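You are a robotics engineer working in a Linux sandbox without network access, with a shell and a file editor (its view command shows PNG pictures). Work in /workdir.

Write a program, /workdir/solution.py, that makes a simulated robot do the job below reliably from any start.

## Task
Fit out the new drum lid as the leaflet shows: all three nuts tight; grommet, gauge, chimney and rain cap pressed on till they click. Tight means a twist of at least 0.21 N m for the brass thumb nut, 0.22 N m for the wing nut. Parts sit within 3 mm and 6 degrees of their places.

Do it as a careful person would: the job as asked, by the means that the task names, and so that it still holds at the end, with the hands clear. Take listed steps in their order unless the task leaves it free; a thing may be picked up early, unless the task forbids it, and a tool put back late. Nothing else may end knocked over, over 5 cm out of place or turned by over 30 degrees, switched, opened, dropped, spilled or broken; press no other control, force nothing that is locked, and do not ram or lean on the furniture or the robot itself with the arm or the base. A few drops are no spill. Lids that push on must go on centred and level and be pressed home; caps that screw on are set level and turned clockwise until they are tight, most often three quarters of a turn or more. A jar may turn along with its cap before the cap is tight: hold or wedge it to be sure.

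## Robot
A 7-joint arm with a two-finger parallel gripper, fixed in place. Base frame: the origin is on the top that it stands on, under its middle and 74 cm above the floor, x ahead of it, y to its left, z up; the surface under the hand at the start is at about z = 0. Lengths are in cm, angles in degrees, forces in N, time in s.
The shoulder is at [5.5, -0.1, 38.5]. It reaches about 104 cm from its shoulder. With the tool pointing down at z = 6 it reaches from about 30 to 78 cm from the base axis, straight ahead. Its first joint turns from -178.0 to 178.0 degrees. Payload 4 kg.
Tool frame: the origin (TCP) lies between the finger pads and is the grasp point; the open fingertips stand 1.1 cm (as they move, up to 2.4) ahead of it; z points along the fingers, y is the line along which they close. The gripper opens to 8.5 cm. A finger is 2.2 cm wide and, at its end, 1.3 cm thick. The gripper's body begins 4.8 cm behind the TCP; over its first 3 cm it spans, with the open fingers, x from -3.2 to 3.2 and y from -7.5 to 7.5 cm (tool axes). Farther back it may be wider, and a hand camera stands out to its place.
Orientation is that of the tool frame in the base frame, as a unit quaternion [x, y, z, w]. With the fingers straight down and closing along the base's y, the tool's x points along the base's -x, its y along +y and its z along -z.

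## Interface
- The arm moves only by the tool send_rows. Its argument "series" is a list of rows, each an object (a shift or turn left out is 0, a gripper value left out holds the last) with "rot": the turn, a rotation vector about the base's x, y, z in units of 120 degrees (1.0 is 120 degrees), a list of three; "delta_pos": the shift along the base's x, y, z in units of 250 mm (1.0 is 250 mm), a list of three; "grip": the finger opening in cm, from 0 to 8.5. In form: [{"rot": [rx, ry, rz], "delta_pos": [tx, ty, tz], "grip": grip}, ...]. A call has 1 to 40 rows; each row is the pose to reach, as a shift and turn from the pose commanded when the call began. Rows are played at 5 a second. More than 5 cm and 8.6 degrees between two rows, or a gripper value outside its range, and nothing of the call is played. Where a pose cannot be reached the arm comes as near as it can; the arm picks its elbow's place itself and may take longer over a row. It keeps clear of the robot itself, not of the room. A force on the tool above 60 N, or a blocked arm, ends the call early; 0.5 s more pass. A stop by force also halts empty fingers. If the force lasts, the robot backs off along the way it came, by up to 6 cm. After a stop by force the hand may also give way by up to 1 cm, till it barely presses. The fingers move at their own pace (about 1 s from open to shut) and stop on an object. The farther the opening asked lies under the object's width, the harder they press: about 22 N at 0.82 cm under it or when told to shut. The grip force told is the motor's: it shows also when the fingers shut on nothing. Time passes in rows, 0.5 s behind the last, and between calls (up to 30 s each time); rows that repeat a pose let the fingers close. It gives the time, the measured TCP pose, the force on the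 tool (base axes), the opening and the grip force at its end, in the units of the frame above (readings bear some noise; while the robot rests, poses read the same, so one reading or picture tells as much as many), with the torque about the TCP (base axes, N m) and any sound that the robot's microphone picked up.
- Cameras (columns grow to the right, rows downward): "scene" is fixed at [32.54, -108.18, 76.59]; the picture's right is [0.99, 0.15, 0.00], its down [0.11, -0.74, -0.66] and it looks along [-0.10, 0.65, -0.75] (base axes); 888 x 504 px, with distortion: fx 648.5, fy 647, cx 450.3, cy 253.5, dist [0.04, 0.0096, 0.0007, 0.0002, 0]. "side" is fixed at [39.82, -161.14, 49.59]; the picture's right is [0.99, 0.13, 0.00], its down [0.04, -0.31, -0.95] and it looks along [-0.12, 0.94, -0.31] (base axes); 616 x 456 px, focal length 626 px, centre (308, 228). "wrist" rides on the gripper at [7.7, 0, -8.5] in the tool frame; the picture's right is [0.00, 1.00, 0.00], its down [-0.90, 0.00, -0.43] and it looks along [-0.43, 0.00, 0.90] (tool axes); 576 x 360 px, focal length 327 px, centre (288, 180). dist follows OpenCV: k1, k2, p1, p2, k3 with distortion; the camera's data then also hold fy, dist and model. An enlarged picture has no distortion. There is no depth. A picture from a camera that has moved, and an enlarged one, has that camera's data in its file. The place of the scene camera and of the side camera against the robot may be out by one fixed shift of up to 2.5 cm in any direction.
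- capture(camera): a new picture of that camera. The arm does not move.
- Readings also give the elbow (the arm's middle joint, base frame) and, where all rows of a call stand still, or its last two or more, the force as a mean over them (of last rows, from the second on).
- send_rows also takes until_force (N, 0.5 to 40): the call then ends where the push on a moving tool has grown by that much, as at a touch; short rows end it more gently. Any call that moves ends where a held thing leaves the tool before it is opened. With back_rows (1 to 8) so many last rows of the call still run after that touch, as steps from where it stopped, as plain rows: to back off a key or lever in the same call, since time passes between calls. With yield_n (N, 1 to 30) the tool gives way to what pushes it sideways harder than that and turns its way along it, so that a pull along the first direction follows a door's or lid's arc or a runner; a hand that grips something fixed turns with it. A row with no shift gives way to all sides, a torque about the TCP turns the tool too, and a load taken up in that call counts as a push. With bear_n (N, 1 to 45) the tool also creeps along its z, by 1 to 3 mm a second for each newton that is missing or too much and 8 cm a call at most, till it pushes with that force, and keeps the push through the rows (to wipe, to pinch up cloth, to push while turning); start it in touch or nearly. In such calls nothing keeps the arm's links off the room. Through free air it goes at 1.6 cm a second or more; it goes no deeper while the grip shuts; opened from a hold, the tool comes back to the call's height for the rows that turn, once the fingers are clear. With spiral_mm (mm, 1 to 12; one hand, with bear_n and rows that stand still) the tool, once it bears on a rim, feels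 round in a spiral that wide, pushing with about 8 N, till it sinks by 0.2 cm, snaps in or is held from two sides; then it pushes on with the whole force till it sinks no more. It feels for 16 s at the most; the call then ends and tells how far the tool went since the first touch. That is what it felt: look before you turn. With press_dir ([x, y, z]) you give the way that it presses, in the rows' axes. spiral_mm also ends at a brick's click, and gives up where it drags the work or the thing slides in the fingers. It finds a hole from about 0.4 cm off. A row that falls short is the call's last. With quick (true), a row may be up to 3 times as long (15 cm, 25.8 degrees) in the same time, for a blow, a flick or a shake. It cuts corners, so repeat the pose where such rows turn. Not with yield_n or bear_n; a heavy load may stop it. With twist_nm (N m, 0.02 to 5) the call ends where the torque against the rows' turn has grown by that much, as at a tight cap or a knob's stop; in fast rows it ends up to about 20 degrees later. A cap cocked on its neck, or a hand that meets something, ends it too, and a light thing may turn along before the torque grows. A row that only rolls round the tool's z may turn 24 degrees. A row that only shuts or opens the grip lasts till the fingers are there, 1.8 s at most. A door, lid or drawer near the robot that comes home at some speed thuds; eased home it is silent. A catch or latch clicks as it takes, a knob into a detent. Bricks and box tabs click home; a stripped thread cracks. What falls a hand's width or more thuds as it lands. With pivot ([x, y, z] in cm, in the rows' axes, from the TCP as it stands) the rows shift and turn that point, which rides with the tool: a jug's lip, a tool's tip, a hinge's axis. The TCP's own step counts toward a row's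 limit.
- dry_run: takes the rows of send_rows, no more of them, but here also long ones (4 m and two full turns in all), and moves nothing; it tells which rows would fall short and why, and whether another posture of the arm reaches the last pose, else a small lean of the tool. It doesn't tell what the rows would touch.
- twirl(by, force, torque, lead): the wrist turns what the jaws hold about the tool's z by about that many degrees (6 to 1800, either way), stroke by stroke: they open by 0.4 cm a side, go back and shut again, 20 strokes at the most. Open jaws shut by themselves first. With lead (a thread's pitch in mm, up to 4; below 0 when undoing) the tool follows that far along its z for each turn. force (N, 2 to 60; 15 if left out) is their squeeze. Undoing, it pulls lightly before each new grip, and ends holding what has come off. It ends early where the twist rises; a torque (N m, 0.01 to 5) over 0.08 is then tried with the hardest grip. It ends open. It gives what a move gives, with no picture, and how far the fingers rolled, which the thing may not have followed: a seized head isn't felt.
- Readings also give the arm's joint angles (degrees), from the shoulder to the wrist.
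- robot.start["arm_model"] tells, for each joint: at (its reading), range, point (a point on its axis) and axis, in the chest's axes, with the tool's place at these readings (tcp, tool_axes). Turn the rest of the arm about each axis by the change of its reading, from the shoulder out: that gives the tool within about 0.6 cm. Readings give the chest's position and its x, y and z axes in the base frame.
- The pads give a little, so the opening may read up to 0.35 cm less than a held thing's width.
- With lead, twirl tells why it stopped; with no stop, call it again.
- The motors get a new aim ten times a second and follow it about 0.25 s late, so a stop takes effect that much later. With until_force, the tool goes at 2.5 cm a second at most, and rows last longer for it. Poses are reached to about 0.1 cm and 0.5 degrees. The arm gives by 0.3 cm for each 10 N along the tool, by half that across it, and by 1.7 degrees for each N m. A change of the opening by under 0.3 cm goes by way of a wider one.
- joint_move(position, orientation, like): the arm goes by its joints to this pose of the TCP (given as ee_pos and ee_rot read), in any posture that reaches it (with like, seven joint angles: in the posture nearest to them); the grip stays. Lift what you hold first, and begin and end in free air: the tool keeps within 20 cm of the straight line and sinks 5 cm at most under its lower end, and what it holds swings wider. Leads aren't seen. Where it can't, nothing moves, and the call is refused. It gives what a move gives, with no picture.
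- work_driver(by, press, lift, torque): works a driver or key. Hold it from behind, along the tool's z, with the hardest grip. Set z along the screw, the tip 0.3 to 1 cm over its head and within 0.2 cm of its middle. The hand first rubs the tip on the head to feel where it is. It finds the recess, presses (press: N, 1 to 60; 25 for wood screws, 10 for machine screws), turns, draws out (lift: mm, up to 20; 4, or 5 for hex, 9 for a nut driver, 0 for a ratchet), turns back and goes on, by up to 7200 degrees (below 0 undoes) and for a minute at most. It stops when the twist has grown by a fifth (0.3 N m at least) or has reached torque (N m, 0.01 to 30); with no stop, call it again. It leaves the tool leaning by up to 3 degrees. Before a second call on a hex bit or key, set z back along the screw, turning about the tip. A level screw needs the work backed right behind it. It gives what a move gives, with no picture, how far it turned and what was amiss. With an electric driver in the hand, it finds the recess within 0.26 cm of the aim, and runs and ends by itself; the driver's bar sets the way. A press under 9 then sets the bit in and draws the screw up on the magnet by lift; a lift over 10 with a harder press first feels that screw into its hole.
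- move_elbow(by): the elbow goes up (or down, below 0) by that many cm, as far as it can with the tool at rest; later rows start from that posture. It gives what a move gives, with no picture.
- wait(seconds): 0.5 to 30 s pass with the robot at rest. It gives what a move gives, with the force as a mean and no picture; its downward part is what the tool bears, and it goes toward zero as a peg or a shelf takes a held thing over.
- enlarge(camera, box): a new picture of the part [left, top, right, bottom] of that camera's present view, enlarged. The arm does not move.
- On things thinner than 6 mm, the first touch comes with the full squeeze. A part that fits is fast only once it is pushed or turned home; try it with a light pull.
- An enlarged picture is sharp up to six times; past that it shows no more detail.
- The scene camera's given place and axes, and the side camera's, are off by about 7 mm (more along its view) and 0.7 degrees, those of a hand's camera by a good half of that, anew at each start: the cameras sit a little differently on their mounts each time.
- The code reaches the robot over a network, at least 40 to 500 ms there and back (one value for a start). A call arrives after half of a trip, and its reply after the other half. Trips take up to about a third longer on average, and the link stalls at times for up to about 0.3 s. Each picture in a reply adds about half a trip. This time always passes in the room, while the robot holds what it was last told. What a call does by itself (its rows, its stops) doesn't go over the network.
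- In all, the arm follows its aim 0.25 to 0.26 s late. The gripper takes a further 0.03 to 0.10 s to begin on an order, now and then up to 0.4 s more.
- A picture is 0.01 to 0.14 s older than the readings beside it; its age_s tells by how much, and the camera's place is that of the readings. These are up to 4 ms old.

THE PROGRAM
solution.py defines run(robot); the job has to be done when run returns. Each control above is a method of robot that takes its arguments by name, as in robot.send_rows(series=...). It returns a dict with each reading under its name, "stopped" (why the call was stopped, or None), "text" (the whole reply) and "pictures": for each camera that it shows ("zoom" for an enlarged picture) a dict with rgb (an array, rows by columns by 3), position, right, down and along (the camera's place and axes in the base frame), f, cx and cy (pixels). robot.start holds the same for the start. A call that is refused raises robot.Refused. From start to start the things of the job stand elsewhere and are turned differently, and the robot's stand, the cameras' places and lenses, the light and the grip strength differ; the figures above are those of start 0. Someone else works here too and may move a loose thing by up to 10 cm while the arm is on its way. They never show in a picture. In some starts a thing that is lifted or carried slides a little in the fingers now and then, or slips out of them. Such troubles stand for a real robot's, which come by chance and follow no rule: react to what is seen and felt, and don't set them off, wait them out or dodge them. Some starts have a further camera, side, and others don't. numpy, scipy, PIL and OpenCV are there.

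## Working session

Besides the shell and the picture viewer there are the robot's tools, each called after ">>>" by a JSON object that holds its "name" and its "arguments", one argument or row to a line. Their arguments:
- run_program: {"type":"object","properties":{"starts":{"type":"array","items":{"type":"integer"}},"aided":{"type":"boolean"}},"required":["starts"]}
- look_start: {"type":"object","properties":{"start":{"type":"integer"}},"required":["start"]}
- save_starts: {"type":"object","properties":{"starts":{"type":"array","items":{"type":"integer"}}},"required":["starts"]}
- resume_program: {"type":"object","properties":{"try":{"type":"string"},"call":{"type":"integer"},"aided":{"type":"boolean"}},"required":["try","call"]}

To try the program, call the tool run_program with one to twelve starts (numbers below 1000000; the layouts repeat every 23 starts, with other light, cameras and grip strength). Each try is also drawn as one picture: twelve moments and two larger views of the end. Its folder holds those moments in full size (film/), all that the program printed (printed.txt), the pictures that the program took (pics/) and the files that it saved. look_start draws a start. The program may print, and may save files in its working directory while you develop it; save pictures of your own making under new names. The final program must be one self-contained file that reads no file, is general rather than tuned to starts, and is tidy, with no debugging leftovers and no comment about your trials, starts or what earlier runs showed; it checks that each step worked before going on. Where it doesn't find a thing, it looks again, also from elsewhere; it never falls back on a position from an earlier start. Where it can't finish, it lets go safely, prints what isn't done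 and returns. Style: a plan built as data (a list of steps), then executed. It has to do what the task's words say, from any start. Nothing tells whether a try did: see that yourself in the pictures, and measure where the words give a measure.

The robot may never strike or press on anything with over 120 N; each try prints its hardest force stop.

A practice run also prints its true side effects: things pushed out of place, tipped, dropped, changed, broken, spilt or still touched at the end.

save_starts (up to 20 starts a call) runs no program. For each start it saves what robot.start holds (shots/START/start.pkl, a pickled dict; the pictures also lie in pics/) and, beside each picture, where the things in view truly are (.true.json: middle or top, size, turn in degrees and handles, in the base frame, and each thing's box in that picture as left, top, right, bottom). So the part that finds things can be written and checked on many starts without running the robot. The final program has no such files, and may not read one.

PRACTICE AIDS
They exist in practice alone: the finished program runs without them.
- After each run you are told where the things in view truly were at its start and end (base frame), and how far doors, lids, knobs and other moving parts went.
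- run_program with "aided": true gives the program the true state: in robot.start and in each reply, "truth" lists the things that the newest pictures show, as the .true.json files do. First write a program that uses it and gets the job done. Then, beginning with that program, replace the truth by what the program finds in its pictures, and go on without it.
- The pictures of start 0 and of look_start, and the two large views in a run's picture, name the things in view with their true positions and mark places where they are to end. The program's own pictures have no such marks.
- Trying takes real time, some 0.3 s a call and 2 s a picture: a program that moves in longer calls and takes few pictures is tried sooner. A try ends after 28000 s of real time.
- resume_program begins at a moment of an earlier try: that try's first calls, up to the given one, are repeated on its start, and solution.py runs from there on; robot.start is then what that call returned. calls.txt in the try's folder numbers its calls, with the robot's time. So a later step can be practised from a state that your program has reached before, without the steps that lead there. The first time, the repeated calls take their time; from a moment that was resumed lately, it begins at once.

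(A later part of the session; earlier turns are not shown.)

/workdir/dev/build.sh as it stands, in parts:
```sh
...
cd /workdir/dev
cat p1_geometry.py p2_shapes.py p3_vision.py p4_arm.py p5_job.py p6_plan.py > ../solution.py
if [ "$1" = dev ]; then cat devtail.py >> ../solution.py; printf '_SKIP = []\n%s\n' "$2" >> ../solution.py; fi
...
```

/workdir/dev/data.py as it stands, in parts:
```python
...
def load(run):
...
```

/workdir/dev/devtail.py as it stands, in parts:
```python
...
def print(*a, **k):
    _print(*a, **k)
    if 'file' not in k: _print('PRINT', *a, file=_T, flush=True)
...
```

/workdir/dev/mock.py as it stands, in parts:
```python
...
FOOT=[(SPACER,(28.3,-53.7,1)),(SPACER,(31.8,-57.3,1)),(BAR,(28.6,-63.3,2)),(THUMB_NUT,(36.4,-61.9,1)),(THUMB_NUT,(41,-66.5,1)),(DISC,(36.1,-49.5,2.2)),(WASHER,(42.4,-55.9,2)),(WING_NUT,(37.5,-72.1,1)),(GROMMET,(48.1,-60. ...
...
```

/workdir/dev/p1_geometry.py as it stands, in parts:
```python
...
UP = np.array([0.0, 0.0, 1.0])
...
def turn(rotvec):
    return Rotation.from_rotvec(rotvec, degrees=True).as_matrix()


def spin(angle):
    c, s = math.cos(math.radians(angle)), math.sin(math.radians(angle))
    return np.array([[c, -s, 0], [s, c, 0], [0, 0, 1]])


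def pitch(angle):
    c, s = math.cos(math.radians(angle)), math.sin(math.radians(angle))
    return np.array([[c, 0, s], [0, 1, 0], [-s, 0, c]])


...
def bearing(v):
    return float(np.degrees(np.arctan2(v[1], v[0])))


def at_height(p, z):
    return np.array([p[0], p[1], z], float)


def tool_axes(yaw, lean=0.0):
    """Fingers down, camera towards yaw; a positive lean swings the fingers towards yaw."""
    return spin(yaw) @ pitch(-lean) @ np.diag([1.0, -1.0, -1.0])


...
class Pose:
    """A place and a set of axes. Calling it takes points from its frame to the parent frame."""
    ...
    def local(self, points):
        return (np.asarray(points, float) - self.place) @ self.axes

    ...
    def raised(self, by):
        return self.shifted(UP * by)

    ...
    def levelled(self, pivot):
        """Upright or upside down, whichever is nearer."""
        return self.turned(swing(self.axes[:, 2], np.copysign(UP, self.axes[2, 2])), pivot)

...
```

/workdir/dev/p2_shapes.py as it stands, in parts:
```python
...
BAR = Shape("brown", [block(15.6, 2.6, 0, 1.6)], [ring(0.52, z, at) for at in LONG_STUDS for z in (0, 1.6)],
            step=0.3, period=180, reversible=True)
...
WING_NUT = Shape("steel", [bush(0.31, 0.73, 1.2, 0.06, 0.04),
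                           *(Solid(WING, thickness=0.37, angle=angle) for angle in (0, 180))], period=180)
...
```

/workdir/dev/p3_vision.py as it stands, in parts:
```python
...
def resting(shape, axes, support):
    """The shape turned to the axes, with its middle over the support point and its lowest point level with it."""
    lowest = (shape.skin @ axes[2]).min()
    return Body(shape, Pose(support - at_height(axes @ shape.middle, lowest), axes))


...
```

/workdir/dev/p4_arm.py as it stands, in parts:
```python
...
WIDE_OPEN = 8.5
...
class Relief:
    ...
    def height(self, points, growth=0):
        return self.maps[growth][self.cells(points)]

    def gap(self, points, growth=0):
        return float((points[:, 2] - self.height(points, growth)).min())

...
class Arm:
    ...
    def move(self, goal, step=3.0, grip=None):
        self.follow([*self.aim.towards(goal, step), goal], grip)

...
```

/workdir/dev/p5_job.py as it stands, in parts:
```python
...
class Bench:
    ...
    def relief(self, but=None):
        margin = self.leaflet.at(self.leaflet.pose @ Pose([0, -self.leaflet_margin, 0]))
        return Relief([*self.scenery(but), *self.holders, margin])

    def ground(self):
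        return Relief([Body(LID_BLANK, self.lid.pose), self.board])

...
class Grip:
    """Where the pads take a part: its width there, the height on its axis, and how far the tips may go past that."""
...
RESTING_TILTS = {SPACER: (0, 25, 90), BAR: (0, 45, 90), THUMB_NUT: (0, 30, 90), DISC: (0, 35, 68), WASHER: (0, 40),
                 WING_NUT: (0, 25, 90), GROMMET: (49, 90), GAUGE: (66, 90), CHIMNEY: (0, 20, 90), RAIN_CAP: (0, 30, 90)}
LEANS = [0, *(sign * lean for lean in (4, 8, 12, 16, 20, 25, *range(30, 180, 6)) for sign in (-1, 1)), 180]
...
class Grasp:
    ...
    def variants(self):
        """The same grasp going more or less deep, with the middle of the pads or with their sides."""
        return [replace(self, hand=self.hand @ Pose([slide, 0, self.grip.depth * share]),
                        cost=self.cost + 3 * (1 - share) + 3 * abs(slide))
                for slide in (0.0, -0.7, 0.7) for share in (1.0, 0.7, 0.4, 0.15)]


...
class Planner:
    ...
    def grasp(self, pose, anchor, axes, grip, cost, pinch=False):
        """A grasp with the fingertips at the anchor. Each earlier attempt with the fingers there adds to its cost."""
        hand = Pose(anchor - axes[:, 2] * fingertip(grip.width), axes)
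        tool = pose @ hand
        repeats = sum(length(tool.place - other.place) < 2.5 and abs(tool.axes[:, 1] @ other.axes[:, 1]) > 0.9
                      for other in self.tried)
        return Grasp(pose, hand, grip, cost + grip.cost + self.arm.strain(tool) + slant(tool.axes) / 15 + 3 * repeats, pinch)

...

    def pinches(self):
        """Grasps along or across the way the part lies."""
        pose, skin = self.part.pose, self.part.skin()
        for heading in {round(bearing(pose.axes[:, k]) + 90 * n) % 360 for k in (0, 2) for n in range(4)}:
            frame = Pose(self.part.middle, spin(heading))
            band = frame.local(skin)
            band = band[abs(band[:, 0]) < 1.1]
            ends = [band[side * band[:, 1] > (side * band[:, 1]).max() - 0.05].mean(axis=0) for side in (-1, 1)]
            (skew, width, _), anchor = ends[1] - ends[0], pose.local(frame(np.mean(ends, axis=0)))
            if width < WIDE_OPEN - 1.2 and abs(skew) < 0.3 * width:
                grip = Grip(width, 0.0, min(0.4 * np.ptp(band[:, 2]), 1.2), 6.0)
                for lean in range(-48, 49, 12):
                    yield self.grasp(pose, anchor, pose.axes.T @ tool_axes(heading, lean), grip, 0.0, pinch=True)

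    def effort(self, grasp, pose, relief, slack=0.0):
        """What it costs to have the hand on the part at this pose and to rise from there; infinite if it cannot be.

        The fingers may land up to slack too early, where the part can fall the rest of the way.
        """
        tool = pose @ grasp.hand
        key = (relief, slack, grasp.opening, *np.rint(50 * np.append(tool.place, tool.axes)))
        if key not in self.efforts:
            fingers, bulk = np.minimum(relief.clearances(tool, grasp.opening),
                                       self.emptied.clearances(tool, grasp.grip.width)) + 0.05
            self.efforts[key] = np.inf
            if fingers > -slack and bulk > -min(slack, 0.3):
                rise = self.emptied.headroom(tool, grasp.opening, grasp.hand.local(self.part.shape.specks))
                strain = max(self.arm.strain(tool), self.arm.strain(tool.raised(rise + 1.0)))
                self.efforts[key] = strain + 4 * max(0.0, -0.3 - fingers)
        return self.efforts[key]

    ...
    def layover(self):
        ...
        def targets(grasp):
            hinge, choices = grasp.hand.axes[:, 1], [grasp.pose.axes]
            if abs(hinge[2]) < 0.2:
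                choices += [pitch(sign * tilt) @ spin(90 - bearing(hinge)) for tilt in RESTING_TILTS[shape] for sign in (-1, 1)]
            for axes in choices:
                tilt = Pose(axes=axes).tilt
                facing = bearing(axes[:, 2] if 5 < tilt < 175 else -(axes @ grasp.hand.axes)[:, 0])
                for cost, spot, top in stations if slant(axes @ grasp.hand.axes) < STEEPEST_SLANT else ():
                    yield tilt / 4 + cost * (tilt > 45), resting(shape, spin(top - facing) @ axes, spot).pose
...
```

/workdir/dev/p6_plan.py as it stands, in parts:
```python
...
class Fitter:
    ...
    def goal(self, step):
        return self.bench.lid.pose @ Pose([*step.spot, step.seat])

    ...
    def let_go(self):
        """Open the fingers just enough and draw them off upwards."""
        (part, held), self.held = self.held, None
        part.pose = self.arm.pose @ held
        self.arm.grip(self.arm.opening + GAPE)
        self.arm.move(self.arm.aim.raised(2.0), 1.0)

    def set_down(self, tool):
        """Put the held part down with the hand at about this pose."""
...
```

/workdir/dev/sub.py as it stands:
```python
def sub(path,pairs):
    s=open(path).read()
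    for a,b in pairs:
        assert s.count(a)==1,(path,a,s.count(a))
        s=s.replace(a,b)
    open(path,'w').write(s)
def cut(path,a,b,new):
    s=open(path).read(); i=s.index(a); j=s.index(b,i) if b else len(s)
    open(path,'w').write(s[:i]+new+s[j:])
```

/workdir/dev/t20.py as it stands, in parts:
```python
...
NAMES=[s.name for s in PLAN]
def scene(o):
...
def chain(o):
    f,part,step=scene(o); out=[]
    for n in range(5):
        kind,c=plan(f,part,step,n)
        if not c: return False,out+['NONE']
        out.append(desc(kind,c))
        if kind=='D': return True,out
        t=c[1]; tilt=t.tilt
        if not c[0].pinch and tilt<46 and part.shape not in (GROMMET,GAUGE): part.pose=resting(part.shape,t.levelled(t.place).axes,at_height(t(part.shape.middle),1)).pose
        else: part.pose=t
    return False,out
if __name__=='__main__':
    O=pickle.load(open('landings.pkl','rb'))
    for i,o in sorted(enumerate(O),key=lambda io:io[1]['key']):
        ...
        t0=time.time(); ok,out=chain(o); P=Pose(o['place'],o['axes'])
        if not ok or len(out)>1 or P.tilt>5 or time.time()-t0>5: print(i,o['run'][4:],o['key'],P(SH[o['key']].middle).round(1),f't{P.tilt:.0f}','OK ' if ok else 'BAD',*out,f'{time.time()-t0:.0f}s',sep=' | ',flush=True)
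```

```bash
cd /workdir/dev; python3 - <<'EOF'
from sub import *
cut('p5_job.py',"    def pinches(self):","    def effort(",'''    def pinches(self):
        """Grasps from all sides; best are those in which the pads meet the part opposite each other."""
        pose, skin = self.part.pose, self.part.skin()
        first = bearing(pose.axes[:, 0 if self.part.shape is BAR else 2])
        for heading in first + np.arange(0, 360, 22.5):
            frame = Pose(self.part.middle, spin(heading))
            band = frame.local(skin)
            band = band[abs(band[:, 0]) < 1.1]
            ends = [band[side * band[:, 1] > (side * band[:, 1]).max() - 0.05].mean(axis=0) for side in (-1, 1)]
            (skew, width, _), anchor = abs(ends[1] - ends[0]), pose.local(frame(np.mean(ends, axis=0)))
            grip = Grip(width, 0.0, min(0.4 * np.ptp(band[:, 2]), 1.2), 6.0)
            for lean in range(-48, 49, 12) if width < WIDE_OPEN - 1.2 and skew < 0.6 * width else ():
                yield self.grasp(pose, anchor, pose.axes.T @ tool_axes(heading, lean), grip, 30 * skew / width, True)

''')
EOF
cat > t26.py <<'EOF'
# planner on synthetic landings, half of them rolled up against something
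from t20 import *
O=pickle.load(open('landings.pkl','rb'))
TILT=dict(spacer=[90,90,0],thumb=[180,90,0],washer=[0,0,90],wing=[95,95,0],grommet=[49,49,180,90],gauge=[66,66,180],chimney=[90,90,0],cap=[180,90,0,140],disc=[0,165],handle=[0,90])
def make(key,rng):
    while True:
        o=dict(rng.choice([o for o in O if o['key']==key])); f,part,step=scene(o); sh=part.shape
        home=np.array(FOOT[NAMES.index(o['step'])][1],float); goal=f.goal(step).place
        p=home+(goal-home)*rng.uniform(0,1)+at_height(rng.normal(0,3,2),0); tilt=rng.choice(TILT[key])
        axes=spin(rng.uniform(0,360))@pitch(tilt)@spin(rng.choice([75,105]) if key=='wing' and tilt else 90 if key=='handle' and tilt else rng.uniform(0,360))
        if key=='handle': axes=spin(-45+rng.normal(0,15))@turn([tilt,0,0])
        rel=f.bench.relief(but=part); z=float(f.bench.ground().height(p))
        if min(abs(z-h) for h in (0,1,4.5))>.05: continue
        def ok(p,z):
            b=resting(sh,axes,at_height(p,z)); return rel.gap(b.skin()[::3])>-.12 and abs(rel.height(b.middle)-z)<.1
        if not ok(p,z): continue
        if rng.random()<.5:
            d=spin(rng.uniform(0,360))[:,0]*.15
            for _ in range(60):
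                if not ok(p+d,z): break
                p=p+d
        if (p[0]+p[1])/2**.5<-30: continue
        b=resting(sh,axes,at_height(p,z)); o.update(place=b.pose.place,axes=b.pose.axes); return o
if __name__=='__main__':
    for key in sys.argv[2:]:
        rng=np.random.default_rng(1); n=[]; t0=time.time()
        for k in range(int(sys.argv[1])):
            o=make(key,rng); ok,out=chain(o); P=Pose(o['place'],o['axes']); n.append(len(out) if ok else 0)
            if not ok or len(out)>3: print(key,k,P(SH[key].middle).round(1),f't{P.tilt:.0f}',*out,sep=' | ',flush=True)
        print('>>',key,n,f'{time.time()-t0:.0f}s',flush=True)
EOF
export OMP_NUM_THREADS=1; (timeout 570 python3 t26.py 20 spacer thumb handle disc washer > /tmp/o1 2>&1 &  timeout 570 python3 t26.py 20 wing grommet gauge chimney cap > /tmp/o2 2>&1; wait); cat /tmp/o1 /tmp/o2
```

```text
>> spacer [2, 2, 2, 2, 1, 1, 1, 1, 2, 1, 2, 1, 2, 2, 1, 1, 2, 2, 2, 2] 95s
>> thumb [1, 3, 3, 1, 2, 2, 1, 2, 2, 2, 2, 2, 2, 1, 1, 2, 2, 1, 1, 2] 51s
handle | 0 | [ 16.4 -39.1   5.8] | t90 | Lp w4.4 s12/12 c21.3 ->t90 | Lp w1.6 s0/0 c7.9 ->t90 | Lp w1.6 s0/0 c7.9 ->t90 | Lp w1.6 s0/0 c7.9 ->t90 | Lp w1.6 s0/0 c9.7 ->t90
handle | 1 | [ 28.3 -55.9   2.3] | t90 | Lp w1.6 s0/0 c6.0 ->t90 | Lp w1.6 s0/0 c9.5 ->t90 | Lp w1.6 s0/0 c7.9 ->t90 | Lp w1.6 s0/0 c9.7 ->t90 | Lp w1.6 s0/0 c9.5 ->t90
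handle | 2 | [ 28.2 -56.9   2.3] | t90 | Lp w1.6 s0/0 c10.4 ->t90 | Lp w1.6 s0/0 c7.9 ->t90 | Lp w1.6 s0/0 c7.9 ->t90 | Lp w1.6 s0/0 c9.7 ->t90 | Lp w1.6 s0/0 c7.9 ->t90
handle | 3 | [ 12.9 -39.7   5.8] | t90 | Lp w1.6 s0/0 c7.9 ->t90 | Lp w1.6 s0/0 c7.9 ->t90 | Lp w1.6 s0/0 c9.7 ->t90 | Lp w1.6 s0/0 c9.7 ->t90 | Lp w1.6 s0/0 c7.9 ->t90
handle | 5 | [ 23.9 -45.9   5.8] | t90 | Lp w1.6 s0/0 c7.9 ->t90 | Lp w1.6 s0/0 c7.9 ->t90 | Lp w1.6 s0/0 c7.9 ->t90 | Lp w1.6 s0/0 c7.9 ->t90 | Lp w1.6 s0/0 c9.7 ->t90
handle | 6 | [  5.7 -41.7   5.8] | t90 | Lp w1.6 s0/0 c8.4 ->t90 | Lp w1.6 s0/0 c9.7 ->t90 | Lp w1.6 s0/0 c9.7 ->t90 | Lp w1.6 s0/0 c7.9 ->t90 | Lp w1.6 s0/0 c9.7 ->t90
handle | 8 | [ 22.5 -55.2   2.3] | t90 | Lp w1.6 s0/0 c6.0 ->t90 | Lp w1.6 s0/0 c7.9 ->t90 | Lp w1.6 s0/0 c9.7 ->t90 | Lp w1.6 s0/0 c9.7 ->t90 | Lp w1.6 s0/0 c7.9 ->t90
handle | 9 | [ 16.6 -38.6   5.8] | t90 | NONE
handle | 10 | [ 17.1 -36.8   5.8] | t90 | NONE
handle | 14 | [ 27.  -57.3   2.3] | t90 | Lp w1.6 s0/0 c10.0 ->t90 | Lp w1.6 s0/0 c7.9 ->t90 | Lp w1.6 s0/0 c7.9 ->t90 | Lp w1.6 s0/0 c9.7 ->t90 | Lp w1.6 s0/0 c7.9 ->t90
handle | 15 | [ 15.2 -42.5   5.8] | t90 | Lp w1.6 s24/24 c10.2 ->t90 | Lp w1.6 s0/0 c7.9 ->t90 | Lp w1.6 s0/0 c9.7 ->t90 | Lp w1.6 s0/0 c7.9 ->t90 | Lp w1.6 s0/0 c7.9 ->t90
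handle | 16 | [ 26.5 -56.2   2.3] | t90 | Lp w1.6 s0/0 c8.1 ->t90 | Lp w1.6 s0/0 c7.9 ->t90 | Lp w1.6 s0/0 c9.7 ->t90 | Lp w1.6 s0/0 c7.9 ->t90 | Lp w1.6 s0/0 c7.9 ->t90
handle | 17 | [ 15.1 -27.8   5.8] | t90 | Lp w1.6 s12/12 c10.5 ->t90 | Lp w1.6 s0/0 c6.0 ->t90 | Lp w1.6 s0/0 c6.2 ->t90 | Lp w1.6 s0/0 c6.0 ->t90 | Lp w1.6 s0/0 c6.0 ->t90
>> handle [0, 0, 0, 0, 1, 0, 0, 1, 0, 0, 0, 2, 1, 1, 0, 0, 0, 0, 1, 2] 35s
disc | 4 | [ 16.1 -47.    5.1] | t165 | L w7.4 s3/3 c0.2 ->t165 | L w7.4 s10/10 c1.0 ->t165 | L w7.4 s45/52 c5.7 ->t68 | D w7.4 s48/20 c4.2
disc | 6 | [ 28.5 -48.    1.3] | t165 | L w7.4 s3/3 c0.2 ->t165 | L w7.4 s10/10 c1.0 ->t165 | L w7.4 s46/52 c3.8 ->t68 | L w7.4 s38/30 c2.5 ->t0 | D w7.4 s4/4 c3.6
disc | 9 | [ 11.8 -40.1   5.1] | t165 | L w7.4 s9/9 c1.5 ->t165 | L w7.4 s10/10 c1.0 ->t165 | L w7.4 s46/52 c5.9 ->t68 | D w7.4 s44/25 c5.6
disc | 10 | [ 27.2 -40.5   5.1] | t165 | L w7.4 s3/3 c0.2 ->t165 | L w7.4 s10/10 c1.0 ->t165 | L w7.4 s45/52 c5.8 ->t68 | D w7.4 s48/20 c4.2
disc | 19 | [ 12.1 -37.8   6. ] | t165 | L w7.4 s3/3 c0.2 ->t165 | L w7.4 s10/10 c1.0 ->t165 | L w7.4 s46/52 c3.8 ->t68 | L w7.4 s38/30 c2.5 ->t0 | D w7.4 s4/4 c3.7
>> disc [3, 1, 1, 2, 4, 3, 5, 3, 3, 4, 4, 1, 1, 3, 1, 1, 1, 3, 1, 5] 87s
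washer | 4 | [ 21.9 -48.8   1.1] | t90 | NONE
>> washer [1, 1, 1, 1, 0, 1, 2, 2, 2, 2, 1, 1, 2, 1, 2, 1, 2, 1, 2, 2] 48s
>> wing [3, 1, 3, 3, 3, 1, 3, 1, 1, 1, 3, 3, 1, 3, 1, 1, 1, 3, 3, 1] 38s
grommet | 18 | [ 43.  -49.5   2. ] | t180 | L w2.6 s18/18 c5.9 ->t180 | L w2.6 s42/48 c4.9 ->t90 | L w2.6 s6/35 c0.7 ->t49 | D w2.6 s37/12 c3.4
>> grommet [2, 1, 3, 2, 2, 1, 2, 2, 1, 3, 1, 2, 1, 1, 2, 2, 2, 2, 4, 1] 99s
>> gauge [2, 2, 2, 2, 2, 2, 2, 2, 1, 2, 2, 2, 2, 2, 2, 2, 2, 2, 1, 2] 104s
>> chimney [1, 2, 1, 1, 2, 2, 1, 1, 1, 1, 2, 1, 1, 2, 2, 1, 1, 1, 1, 1] 68s
>> cap [2, 2, 2, 2, 1, 1, 2, 1, 2, 1, 2, 2, 2, 2, 2, 2, 2, 2, 2, 1] 66s
```

```bash
cd /workdir/dev; python3 - <<'EOF'
from sub import *
sub('p5_job.py',[
('''            (skew, width, _), anchor = abs(ends[1] - ends[0]), pose.local(frame(np.mean(ends, axis=0)))
''','''            skew, width, _ = abs(ends[1] - ends[0])
            anchor = pose.local(frame(at_height(np.mean(ends, axis=0), min(end[2] for end in ends))))
'''),
("for slide in (0.0, -0.7, 0.7)","for slide in (0.0, -0.75, 0.75)"),
("WING_NUT: (0, 25, 90)","WING_NUT: (0, 20, 32, 90)"),
('''            hinge, choices = grasp.hand.axes[:, 1], [grasp.pose.axes]
            if abs(hinge[2]) < 0.2:
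                choices += [pitch(sign * tilt) @ spin(90 - bearing(hinge)) for tilt in RESTING_TILTS[shape] for sign in (-1, 1)]
            for axes in choices:
''','''            jaws = grasp.hand.axes[:, 1]
            hinge = bearing(jaws if abs(jaws[2]) < 0.2 else np.cross(grasp.pose.axes[2], UP))
            tilted = [pitch(sign * tilt) @ spin(90 - hinge) for tilt in RESTING_TILTS[shape] for sign in (-1, 1)]
            for axes in [grasp.pose.axes, *tilted]:
'''),
('''            if fingers > -slack and bulk > -min(slack, 0.3):''','''            if fingers > -slack and bulk > -min(slack, 0.3):'''),
])
sub('p6_plan.py',[('''draw them off upwards."""''','''draw them back."""'''),("        self.arm.move(self.arm.aim.raised(2.0), 1.0)\n\n    def set_down","        self.arm.move(self.arm.aim @ Pose(-2.0 * UP), 1.0)\n\n    def set_down")])
sub('t20.py',[("        if not c[0].pinch and tilt<46","        if part.shape is WING_NUT and tilt>45: part.pose=resting(WING_NUT,spin(bearing(t.axes[:,2]))@pitch(95)@spin(73),at_height(t(WING_NUT.middle),1)).pose\n        elif part.shape is BAR and tilt<46: part.pose=resting(BAR,t.levelled(t.place).axes,at_height(t(BAR.middle),2)).pose\n        elif tilt<46")])
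EOF
export OMP_NUM_THREADS=1; (timeout 570 python3 t26.py 20 handle > /tmp/o1 2>&1 &  (python3 t20.py wing washer; sed -i 's/len(out)>3/len(out)>2/' t26.py; python3 t26.py 20 wing) > /tmp/o2 2>&1; wait); cat /tmp/o1 /tmp/o2
```

```text
handle | 9 | [ 16.6 -38.6   5.8] | t90 | NONE
handle | 10 | [ 17.1 -36.8   5.8] | t90 | NONE
>> handle [2, 2, 2, 2, 1, 2, 2, 1, 2, 0, 0, 2, 1, 1, 2, 2, 2, 2, 1, 2] 33s
28 | start11 | washer | [  8.5 -38.1   6.6] | t39 | OK  | D w2.2 s39/0 c3.4 | 2s
85 | start5 | washer | [ 17.1 -42.6   5.4] | t90 | OK  | L w2.2 s16/44 c2.4 ->t40 | D w2.2 s0/0 c0.9 | 2s
86 | start5 | washer | [ 26.9 -61.1   1.7] | t32 | BAD | NONE | 9s
39 | start2 | wing | [  7.9 -42.6   5.7] | t100 | OK  | Lp w3.6 s36/44 c14.7 ->t20 | D w1.4 s0/0 c0.0 | 2s
53 | start23 | wing | [ 22.1 -51.1   0.6] | t92 | OK  | Lp w3.7 s12/48 c10.1 ->t32 | D w1.4 s0/0 c0.0 | 2s
87 | start5 | wing | [ 10.  -40.6   5.3] | t96 | OK  | Lp w3.2 s0/6 c11.5 ->t90 | Lp w3.7 s48/47 c16.0 ->t0 | D w1.4 s0/0 c0.0 | 2s
124 | start9 | wing | [ 28.3 -60.7   2.1] | t7 | OK  | D w3.8 s7/0 c2.0 | 0s
wing | 2 | [ 30.4 -64.2   1.7] | t95 | Lp w3.2 s0/5 c10.3 ->t90 | Lp w3.7 s48/47 c15.6 ->t0 | D w1.4 s0/0 c0.0
wing | 3 | [ 27.1 -61.9   1.7] | t95 | Lp w3.2 s0/5 c10.3 ->t90 | Lp w3.7 s48/47 c16.0 ->t0 | D w1.4 s0/0 c0.0
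wing | 4 | [  9.4 -33.3   5.2] | t95 | Lp w3.2 s12/9 c10.7 ->t90 | Lp w3.7 s48/47 c16.0 ->t0 | D w1.4 s0/0 c0.0
wing | 6 | [ 31.8 -53.3   1.7] | t95 | Lp w3.2 s0/5 c8.1 ->t90 | Lp w3.7 s12/51 c10.2 ->t32 | D w1.4 s0/0 c0.0
wing | 10 | [ 20.3 -40.4   5.2] | t95 | Lp w3.2 s0/5 c10.2 ->t90 | Lp w3.7 s48/47 c16.0 ->t0 | D w1.4 s0/0 c0.0
wing | 11 | [ 27.1 -62.    1.7] | t95 | Lp w3.2 s0/5 c10.3 ->t90 | Lp w3.7 s48/47 c16.0 ->t0 | D w1.4 s0/0 c0.0
wing | 18 | [ 20.6 -53.2   0.7] | t95 | Lp w3.2 s0/5 c10.3 ->t90 | Lp w3.7 s48/47 c16.0 ->t0 | D w1.4 s0/0 c0.0
>> wing [2, 1, 3, 3, 3, 1, 3, 1, 1, 1, 3, 3, 1, 2, 1, 1, 1, 2, 3, 1] 31s
```

```bash
cd /workdir; ls; ls dev; wc -l dev/p*.py; cat dev/build.sh; ls runs | tail -20
```

```text
dev
pics
runs
shots
solution.py
start0
bak
build.sh
data.py
devtail.py
landings.pkl
lib.py
meas.py
mock.py
mont.py
p1_geometry.py
p2_shapes.py
p3_vision.py
p4_arm.py
p5_job.py
p6_plan.py
pairs.pkl
rawx.sh
rec.py
sub.py
t1.py
t10.py
t11.py
t12.py
t13.py
t14.py
t15.py
t16.py
t17.py
t18.py
t19.py
t2.py
t20.py
t21.py
t22.py
t23.py
t24.py
t25.py
t26.py
t3.py
t4.py
t5.py
t6.py
t7.py
t8.py
t9.py
x_overturn.py
  146 dev/p1_geometry.py
  211 dev/p2_shapes.py
  353 dev/p3_vision.py
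  231 dev/p4_arm.py
  368 dev/p5_job.py
  311 dev/p6_plan.py
 1620 total
#!/bin/bash
# usage: build.sh final | build.sh dev "extra python"
cd /workdir/dev
cat p1_geometry.py p2_shapes.py p3_vision.py p4_arm.py p5_job.py p6_plan.py > ../solution.py
if [ "$1" = dev ]; then cat devtail.py >> ../solution.py; printf '_SKIP = []\n%s\n' "$2" >> ../solution.py; fi
python3 -c "import ast;ast.parse(open('../solution.py').read())"; wc -l ../solution.py
020_start0
020_start1
020_start11
020_start2
020_start23
020_start3
020_start4
020_start5
020_start6
020_start7
020_start8
020_start9
021_start0
021_start1
021_start2
021_start3
021_start4
021_start5
021_start6
021_start7
```

```bash
cd /workdir/dev; cat p1_geometry.py p2_shapes.py
```

```text
"""Fit out a drum lid: find each part with the hand camera, carry it to its place and fasten it.

Lengths are in cm, angles in degrees, forces in N and torques in N m.
"""
import math
from contextlib import suppress
from dataclasses import dataclass, replace
from functools import lru_cache
from itertools import chain, product

import cv2
import numpy as np
from scipy import ndimage
from scipy.spatial.transform import Rotation

UP = np.array([0.0, 0.0, 1.0])


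class Trouble(Exception):
    """An attempt did not work out."""


class NoRoom(Trouble):
    """The hand camera cannot be brought to see a spot."""


class Impasse(Exception):
    """A step cannot be done."""


# ------------------------------------------------------------------ geometry

def length(v):
    return np.linalg.norm(v, axis=-1)


def unit(v):
    return v / np.maximum(length(v), 1e-9)[..., None]


def turn(rotvec):
    return Rotation.from_rotvec(rotvec, degrees=True).as_matrix()


def spin(angle):
    c, s = math.cos(math.radians(angle)), math.sin(math.radians(angle))
    return np.array([[c, -s, 0], [s, c, 0], [0, 0, 1]])


def pitch(angle):
    c, s = math.cos(math.radians(angle)), math.sin(math.radians(angle))
    return np.array([[c, 0, s], [0, 1, 0], [-s, 0, c]])


def rotvec_of(matrix):
    return Rotation.from_matrix(matrix).as_rotvec(degrees=True)


def angle_between(a, b):
    return float(np.degrees(np.arccos(np.clip(unit(a) @ unit(b), -1, 1))))


def swing(a, b):
    """The shortest turn that takes direction a to direction b, as a rotation vector."""
    return unit(np.cross(a, b)) * angle_between(a, b)


def wrap(angle, period=360.0):
    return (angle + period / 2) % period - period / 2


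def bearing(v):
    return float(np.degrees(np.arctan2(v[1], v[0])))


def at_height(p, z):
    return np.array([p[0], p[1], z], float)


def tool_axes(yaw, lean=0.0):
    """Fingers down, camera towards yaw; a positive lean swings the fingers towards yaw."""
    return spin(yaw) @ pitch(-lean) @ np.diag([1.0, -1.0, -1.0])


def fingertip(opening):
    """How far the fingertips stand ahead of the TCP at this opening."""
    return np.sqrt(5.7 ** 2 - (opening / 2 - 0.6) ** 2) - 3.3


class Pose:
    """A place and a set of axes. Calling it takes points from its frame to the parent frame."""

    def __init__(self, place=(0, 0, 0), axes=np.eye(3)):
        self.place, self.axes = np.array(place, float), np.array(axes, float)

    def __call__(self, points):
        return np.asarray(points, float) @ self.axes.T + self.place

    def __matmul__(self, other):
        return Pose(self(other.place), self.axes @ other.axes)

    def local(self, points):
        return (np.asarray(points, float) - self.place) @ self.axes

    def inverse(self):
        return Pose(-self.place @ self.axes, self.axes.T)

    def shifted(self, by):
        return Pose(self.place + by, self.axes)

    def raised(self, by):
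        return self.shifted(UP * by)

    def turned(self, rotvec, pivot):
        rotation = turn(rotvec)
        return Pose(pivot + rotation @ (self.place - pivot), rotation @ self.axes)

    def spun(self, angle):
        return self @ Pose(axes=spin(angle))

    def flipped(self, thickness):
        """Upside down, for a thing that reaches from z = 0 to this thickness."""
        return self @ Pose(UP * thickness, turn([180, 0, 0]))

    def levelled(self, pivot):
        """Upright or upside down, whichever is nearer."""
        return self.turned(swing(self.axes[:, 2], np.copysign(UP, self.axes[2, 2])), pivot)

    def blended(self, other, share):
        return Pose(self.place + share * (other.place - self.place),
                    turn(share * rotvec_of(other.axes @ self.axes.T)) @ self.axes)

    def towards(self, goal, step):
        """Poses on the straight way to the goal, no more than step cm and 8 degrees apart."""
        count = int(max(length(goal.place - self.place) / step, length(rotvec_of(goal.axes @ self.axes.T)) / 8)) + 1
        return [self.blended(goal, k / count) for k in range(1, count + 1)]

    @property
    def tilt(self):
        return angle_between(self.axes[:, 2], UP)

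    @property
    def yaw(self):
        return bearing(self.levelled(self.place).axes[:, 0])


# ------------------------------------------------------------------ shapes

def line(a, b, step):
    """Points along a straight edge, each followed by the edge's direction."""
    a, b = np.array(a, float), np.array(b, float)
    count = max(1, int(round(length(b - a) / step)))
    points = a + (b - a) * ((np.arange(count) + 0.5) / count)[:, None]
    return np.hstack([points, np.tile(unit(b - a), (count, 1))])


def ring(radius, z, at=(0, 0), step=0.15, arc=(0, 360)):
    """Points along a level circle, each followed by the circle's direction."""
    first, last = np.radians(arc)
    count = max(6, int((last - first) * radius / step))
    angle = first + (last - first) * (np.arange(count) + 0.5) / count
    c, s, zero = np.cos(angle), np.sin(angle), np.zeros(count)
    return np.stack([at[0] + radius * c, at[1] + radius * s, zero + z, -s, c, zero], axis=1)


class Solid:
    """A section (u, z), either turned about an upright axis or drawn out to a thickness."""
    CELL = 0.025

    def __init__(self, section, at=(0, 0), thickness=None, angle=0.0):
        self.section, self.thickness = np.array(section, float), thickness
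        self.frame = Pose([*at, 0], spin(angle))
        self.sides = list(zip(self.section, np.roll(self.section, -1, axis=0)))
        self.corner = self.section.min(axis=0) - 4 * self.CELL
        cells = np.round((self.section - self.corner) / self.CELL).astype(np.int32)
        filled = cv2.fillPoly(np.zeros(cells.max(axis=0)[::-1] + 5, np.uint8), [cells], 1)
        self.core = cv2.erode(filled, np.ones((5, 5), np.uint8)) > 0

    def contains(self, points):
        x, y, z = np.moveaxis(self.frame.local(points), -1, 0)
        u = np.hypot(x, y) if self.thickness is None else x
        row, column = (np.clip((v - low) / self.CELL + 0.5, 0, size - 1).astype(int)
                       for v, low, size in zip((z, u), self.corner[::-1], self.core.shape))
        inside = self.core[row, column]
        return inside if self.thickness is None else inside & (abs(y) < self.thickness / 2 - 0.04)

    def skin(self, step):
        """Points all over the surface."""
        outline = np.vstack([line([a[0], 0, a[1]], [b[0], 0, b[1]], step)[:, :3] for a, b in self.sides])
        outline = np.vstack([outline, np.insert(self.section, 1, 0, axis=1)])
        if self.thickness is None:
            return self.frame(np.vstack([ring(u, z, step=step)[:, :3] for u, _, z in outline]))
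        across = np.linspace(-0.5, 0.5, int(self.thickness / step) + 2) * self.thickness
        return self.frame(np.vstack([outline + [0, y, 0] for y in across]))

    def creases(self, step):
        """The sharp edges."""
        if self.thickness is None:
            return [ring(u, z, self.frame.place, step) for u, z in self.section if u > 0]
        half = self.thickness / 2
        ends = [([a[0], y, a[1]], [b[0], y, b[1]]) for a, b in self.sides for y in (-half, half)]
        ends += [([u, -half, z], [u, half, z]) for u, z in self.section]
        return [line(*self.frame(pair), step) for pair in ends]

    def limbs(self, eye, step):
        """The lines along which a turned wall curves out of sight."""
        if self.thickness is not None:
            return []
        eye, found = self.frame.local(eye), []
        for (r0, z0), (r1, z1) in self.sides:
            if z1 - z0 > 0.25:
                cosine = (r0 + (r1 - r0) / (z1 - z0) * (eye[2] - z0)) / (length(eye[:2]) + 1e-9)
                for sign in (-1, 1) if abs(cosine) < 0.95 else ():
                    angle = np.arctan2(eye[1], eye[0]) + sign * np.arccos(cosine)
                    c, s = np.cos(angle), np.sin(angle)
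                    found.append(line(*self.frame([[r0 * c, r0 * s, z0], [r1 * c, r1 * s, z1]]), step))
        return found


class Shape:
    """What a thing looks like: solids, further marks on them, a colour and its symmetry."""

    def __init__(self, colour, solids, marks=(), smooth=(), step=0.15, period=0, reversible=False):
        self.colour, self.step, self.period, self.reversible = colour, step, period, reversible
        self.sharp, self.solids = list(solids), [*solids, *smooth]
        self.edges = np.vstack([*marks, *(edge for solid in solids for edge in solid.creases(step))])
        self.skin = np.vstack([solid.skin(0.2) for solid in self.solids])
        self.low, self.high = self.skin.min(axis=0), self.skin.max(axis=0)
        self.middle, self.size = (self.low + self.high) / 2, float(max(self.high - self.low))
        self.specks = self.skin[np.random.default_rng(0).integers(len(self.skin), size=200)]

    def hides(self, points, eye):
        """Which of the points lie behind this shape as seen from the eye."""
        towards = unit(eye - points) + 1e-9
        crossings = np.stack([(self.low - points) / towards, (self.high - points) / towards])
        enter = np.maximum(crossings.min(axis=0).max(axis=1), 0.0)
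        leave = crossings.max(axis=0).min(axis=1)
        hidden, near = np.zeros(len(points), bool), leave > enter + 0.05
        steps = enter[near, None] + (leave - enter)[near, None] * np.linspace(0, 1, 40)
        trail = points[near, None] + steps[..., None] * towards[near, None]
        for solid in self.solids if near.any() else ():
            hidden[near] |= solid.contains(trail).any(axis=1)
        return hidden

    def outline(self, eye):
        return np.vstack([self.edges, *(limb for solid in self.sharp for limb in solid.limbs(eye, self.step))])


def tube(inner, outer, low, high, at=(0, 0)):
    return Solid([(inner, low), (outer, low), (outer, high), (inner, high)], at)


def bush(bore, radius, height, lead_in, bevel):
    """A ring standing on z = 0, with its bore's and its outer edges broken."""
    return Solid([(bore, lead_in), (bore + lead_in, 0), (radius - bevel, 0), (radius, bevel), (radius, height - bevel),
                  (radius - bevel, height), (bore + lead_in, height), (bore, height - lead_in)])


def block(width, depth, low, high, at=(0, 0)):
    return Solid([(-width / 2, low), (width / 2, low), (width / 2, high), (-width / 2, high)], at, depth)


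def around(radius, angles, at=(0, 0)):
    return [(at[0] + radius * np.cos(a), at[1] + radius * np.sin(a)) for a in np.radians(angles)]


LID_TOP = 4.5
LONG_STUDS, SHORT_STUD = [(-5.8, 0.0), (5.8, 0.0)], (0.0, -8.3)
GAUGE_HOLE, COLLAR = (6.0, 7.6), (-5.8, 7.6)
DRUM_HEAD = Solid([(0, 0), (16, 0), (15.64, 2.68), (14.3, LID_TOP), (0, LID_TOP)])
LEAFLET_CORNERS = [(-21, -9.6, 0), (21, -9.6, 0), (21, 3.8, 26.5), (-21, 3.8, 26.5)]
WING = [(0.6, 0.3), (1.1, 0.45), (1.9, 1.55), (1.68, 2.2), (1.1, 2.2), (0.6, 1.2)]

LID = Shape("black", [], period=360,
            marks=[ring(15.64, 2.68, step=1.0),
                   *(ring(radius, 5.93, COLLAR, step=0.3) for radius in (2.25, 2.65)),
                   *(ring(0.7, LID_TOP, at) for at in [GAUGE_HOLE, *around(2.3, [45, 135, 225, 315], SHORT_STUD)]),
                   *(ring(0.3, 9.9, at, step=0.1) for at in LONG_STUDS), ring(0.22, 6.9, SHORT_STUD, step=0.1)],
            smooth=[DRUM_HEAD, tube(2.25, 2.65, LID_TOP, 5.93, COLLAR), tube(0, 0.3, LID_TOP, 6.9, SHORT_STUD),
                    *(tube(0, 0.4, LID_TOP, 9.9, at) for at in LONG_STUDS)])
LID_BLANK = Shape("black", [DRUM_HEAD], step=1.0)
LEAFLET = Shape("print", [], period=360,
                marks=[line(a, b, 1.0) for a, b in zip(LEAFLET_CORNERS, np.roll(LEAFLET_CORNERS, 1, axis=0))],
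                smooth=[Solid([(-9.6, 0), (9.6, 0), (3.8, 26.5)], thickness=42, angle=90)])
BOARD = Shape("wood", [block(27, 31, 0, 1.0)], step=0.6, period=180)
SPACER = Shape("steel", [bush(0.45, 0.9, 2.4, 0.1, 0.06)], reversible=True)
BAR = Shape("brown", [block(15.6, 2.6, 0, 1.6)], [ring(0.52, z, at) for at in LONG_STUDS for z in (0, 1.6)],
            step=0.3, period=180, reversible=True)
THUMB_NUT = Shape("brass", [Solid([(0.41, 0.09), (0.5, 0), (0.9, 0), (0.9, 0.5), (1.42, 0.5), (1.42, 1.42),
                                   (1.34, 1.5), (0.5, 1.5), (0.41, 1.41)])])
TAB = Shape("steel", [Solid([(2.2, 0.3), (3.5, 0.3), (3.5, 1.3), (2.2, 1.3)], thickness=0.3, angle=-45)], step=0.1)
DISC = Shape("steel", [tube(0.36, 3.7, 0, 0.3), *TAB.solids],
             [ring(0.75, z, at) for at in around(2.3, [0, 90, 180, 270]) for z in (0, 0.3)], step=0.2, period=360)
WASHER = Shape("copper", [bush(0.35, 1.1, 0.4, 0.06, 0.05)], reversible=True)
WING_NUT = Shape("steel", [bush(0.31, 0.73, 1.2, 0.06, 0.04),
                           *(Solid(WING, thickness=0.37, angle=angle) for angle in (0, 180))], period=180)
GROMMET = Shape("blue", [Solid([(0.22, 0), (0.5, 0), (0.67, 0.35), (0.67, 0.8), (1.3, 0.8), (1.3, 1.96), (1.26, 2.0),
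                                (0.37, 2.0), (0.22, 1.85)])])
GAUGE = Shape("steel", [Solid([(0, 0), (0.18, 0.5), (0.18, 4.2), (0.45, 4.2), (0.45, 4.9), (2.3, 4.9), (2.3, 6.02),
                               (2.15, 6.1), (0, 6.1)])],
              [*(ring(radius, 6.1, step=0.1, arc=(90, 140)) for radius in (1.72, 1.98)),
               *(line((-0.15 + side, -0.15 - side, 6.1), (-1.05 + side, -1.05 - side, 6.1), 0.1) for side in (-0.03, 0.03))],
              step=0.2, period=360)
CHIMNEY = Shape("steel", [bush(1.9, 2.2, 7.0, 0.05, 0.07)], step=0.3, reversible=True)
RAIN_CAP = Shape("red", [tube(2.25, 2.65, 0, 1.6), Solid([(0, 2.8), (2.8, 2.8), (2.8, 3.0), (0, 4.0)])], step=0.2)

# For parts whose head looks the same either way up: the stem, and the height of the head's middle.
STEMS = {THUMB_NUT: (Shape("brass", [tube(0, 0.9, 0, 0.5)]), 1.0),
         GROMMET: (Shape("blue", [Solid([(0, 0), (0.5, 0), (0.67, 0.35), (0.67, 0.8), (0, 0.8)])]), 1.4)}
# The ribs, posts and blocks on which parts are kept on the board, in the parts' frames.
HOLDERS = {BAR: Shape("wood", [block(1.0, 4.0, -1.0, 0.0, (x, 0)) for x in (-4, 4)]),
           DISC: Shape("wood", [tube(0, 1.2, -1.2, -0.2)]),
           WASHER: Shape("wood", [tube(0, 0.55, -1.0, -0.2)]),
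           GROMMET: Shape("wood", [tube(0, 2.4, -0.4, 0.6)]),
           GAUGE: Shape("wood", [tube(0, 2.4, -0.4, 4.0)])}


class Body:
    """A thing in the room, together with whatever has been fitted to it."""

    def __init__(self, shape, pose=None):
        self.shape, self.pose, self.fitted = shape, pose, []

    def at(self, pose):
        twin = Body(self.shape, pose)
        twin.fitted = self.fitted
        return twin

    def pieces(self):
        return [(self.shape, self.pose), *((part.shape, self.pose @ part.pose) for part in self.fitted)]

    @property
    def middle(self):
        return self.pose(self.shape.middle)

    @property
    def lowest(self):
        skin = self.skin()
        return skin[skin[:, 2].argmin()]

    def skin(self):
        return np.vstack([pose(shape.skin) for shape, pose in self.pieces()])

    def outline(self, eye, others=()):
        """The edge points that can be seen from the eye, and the edges' directions there."""
        edges = [(shape.outline(pose.local(eye)), pose) for shape, pose in self.pieces()]
        points = np.vstack([pose(edge[:, :3]) for edge, pose in edges])
        directions = np.vstack([edge[:, 3:] @ pose.axes.T for edge, pose in edges])
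        sight = unit(self.middle - eye)
        for body in (self, *others):
            for shape, pose in body.pieces():
                if length(np.cross(pose(shape.middle) - eye, sight)) < 0.8 * (shape.size + self.shape.size):
                    seen = ~shape.hides(pose.local(points), pose.local(eye))
                    points, directions = points[seen], directions[seen]
        return points, directions
```

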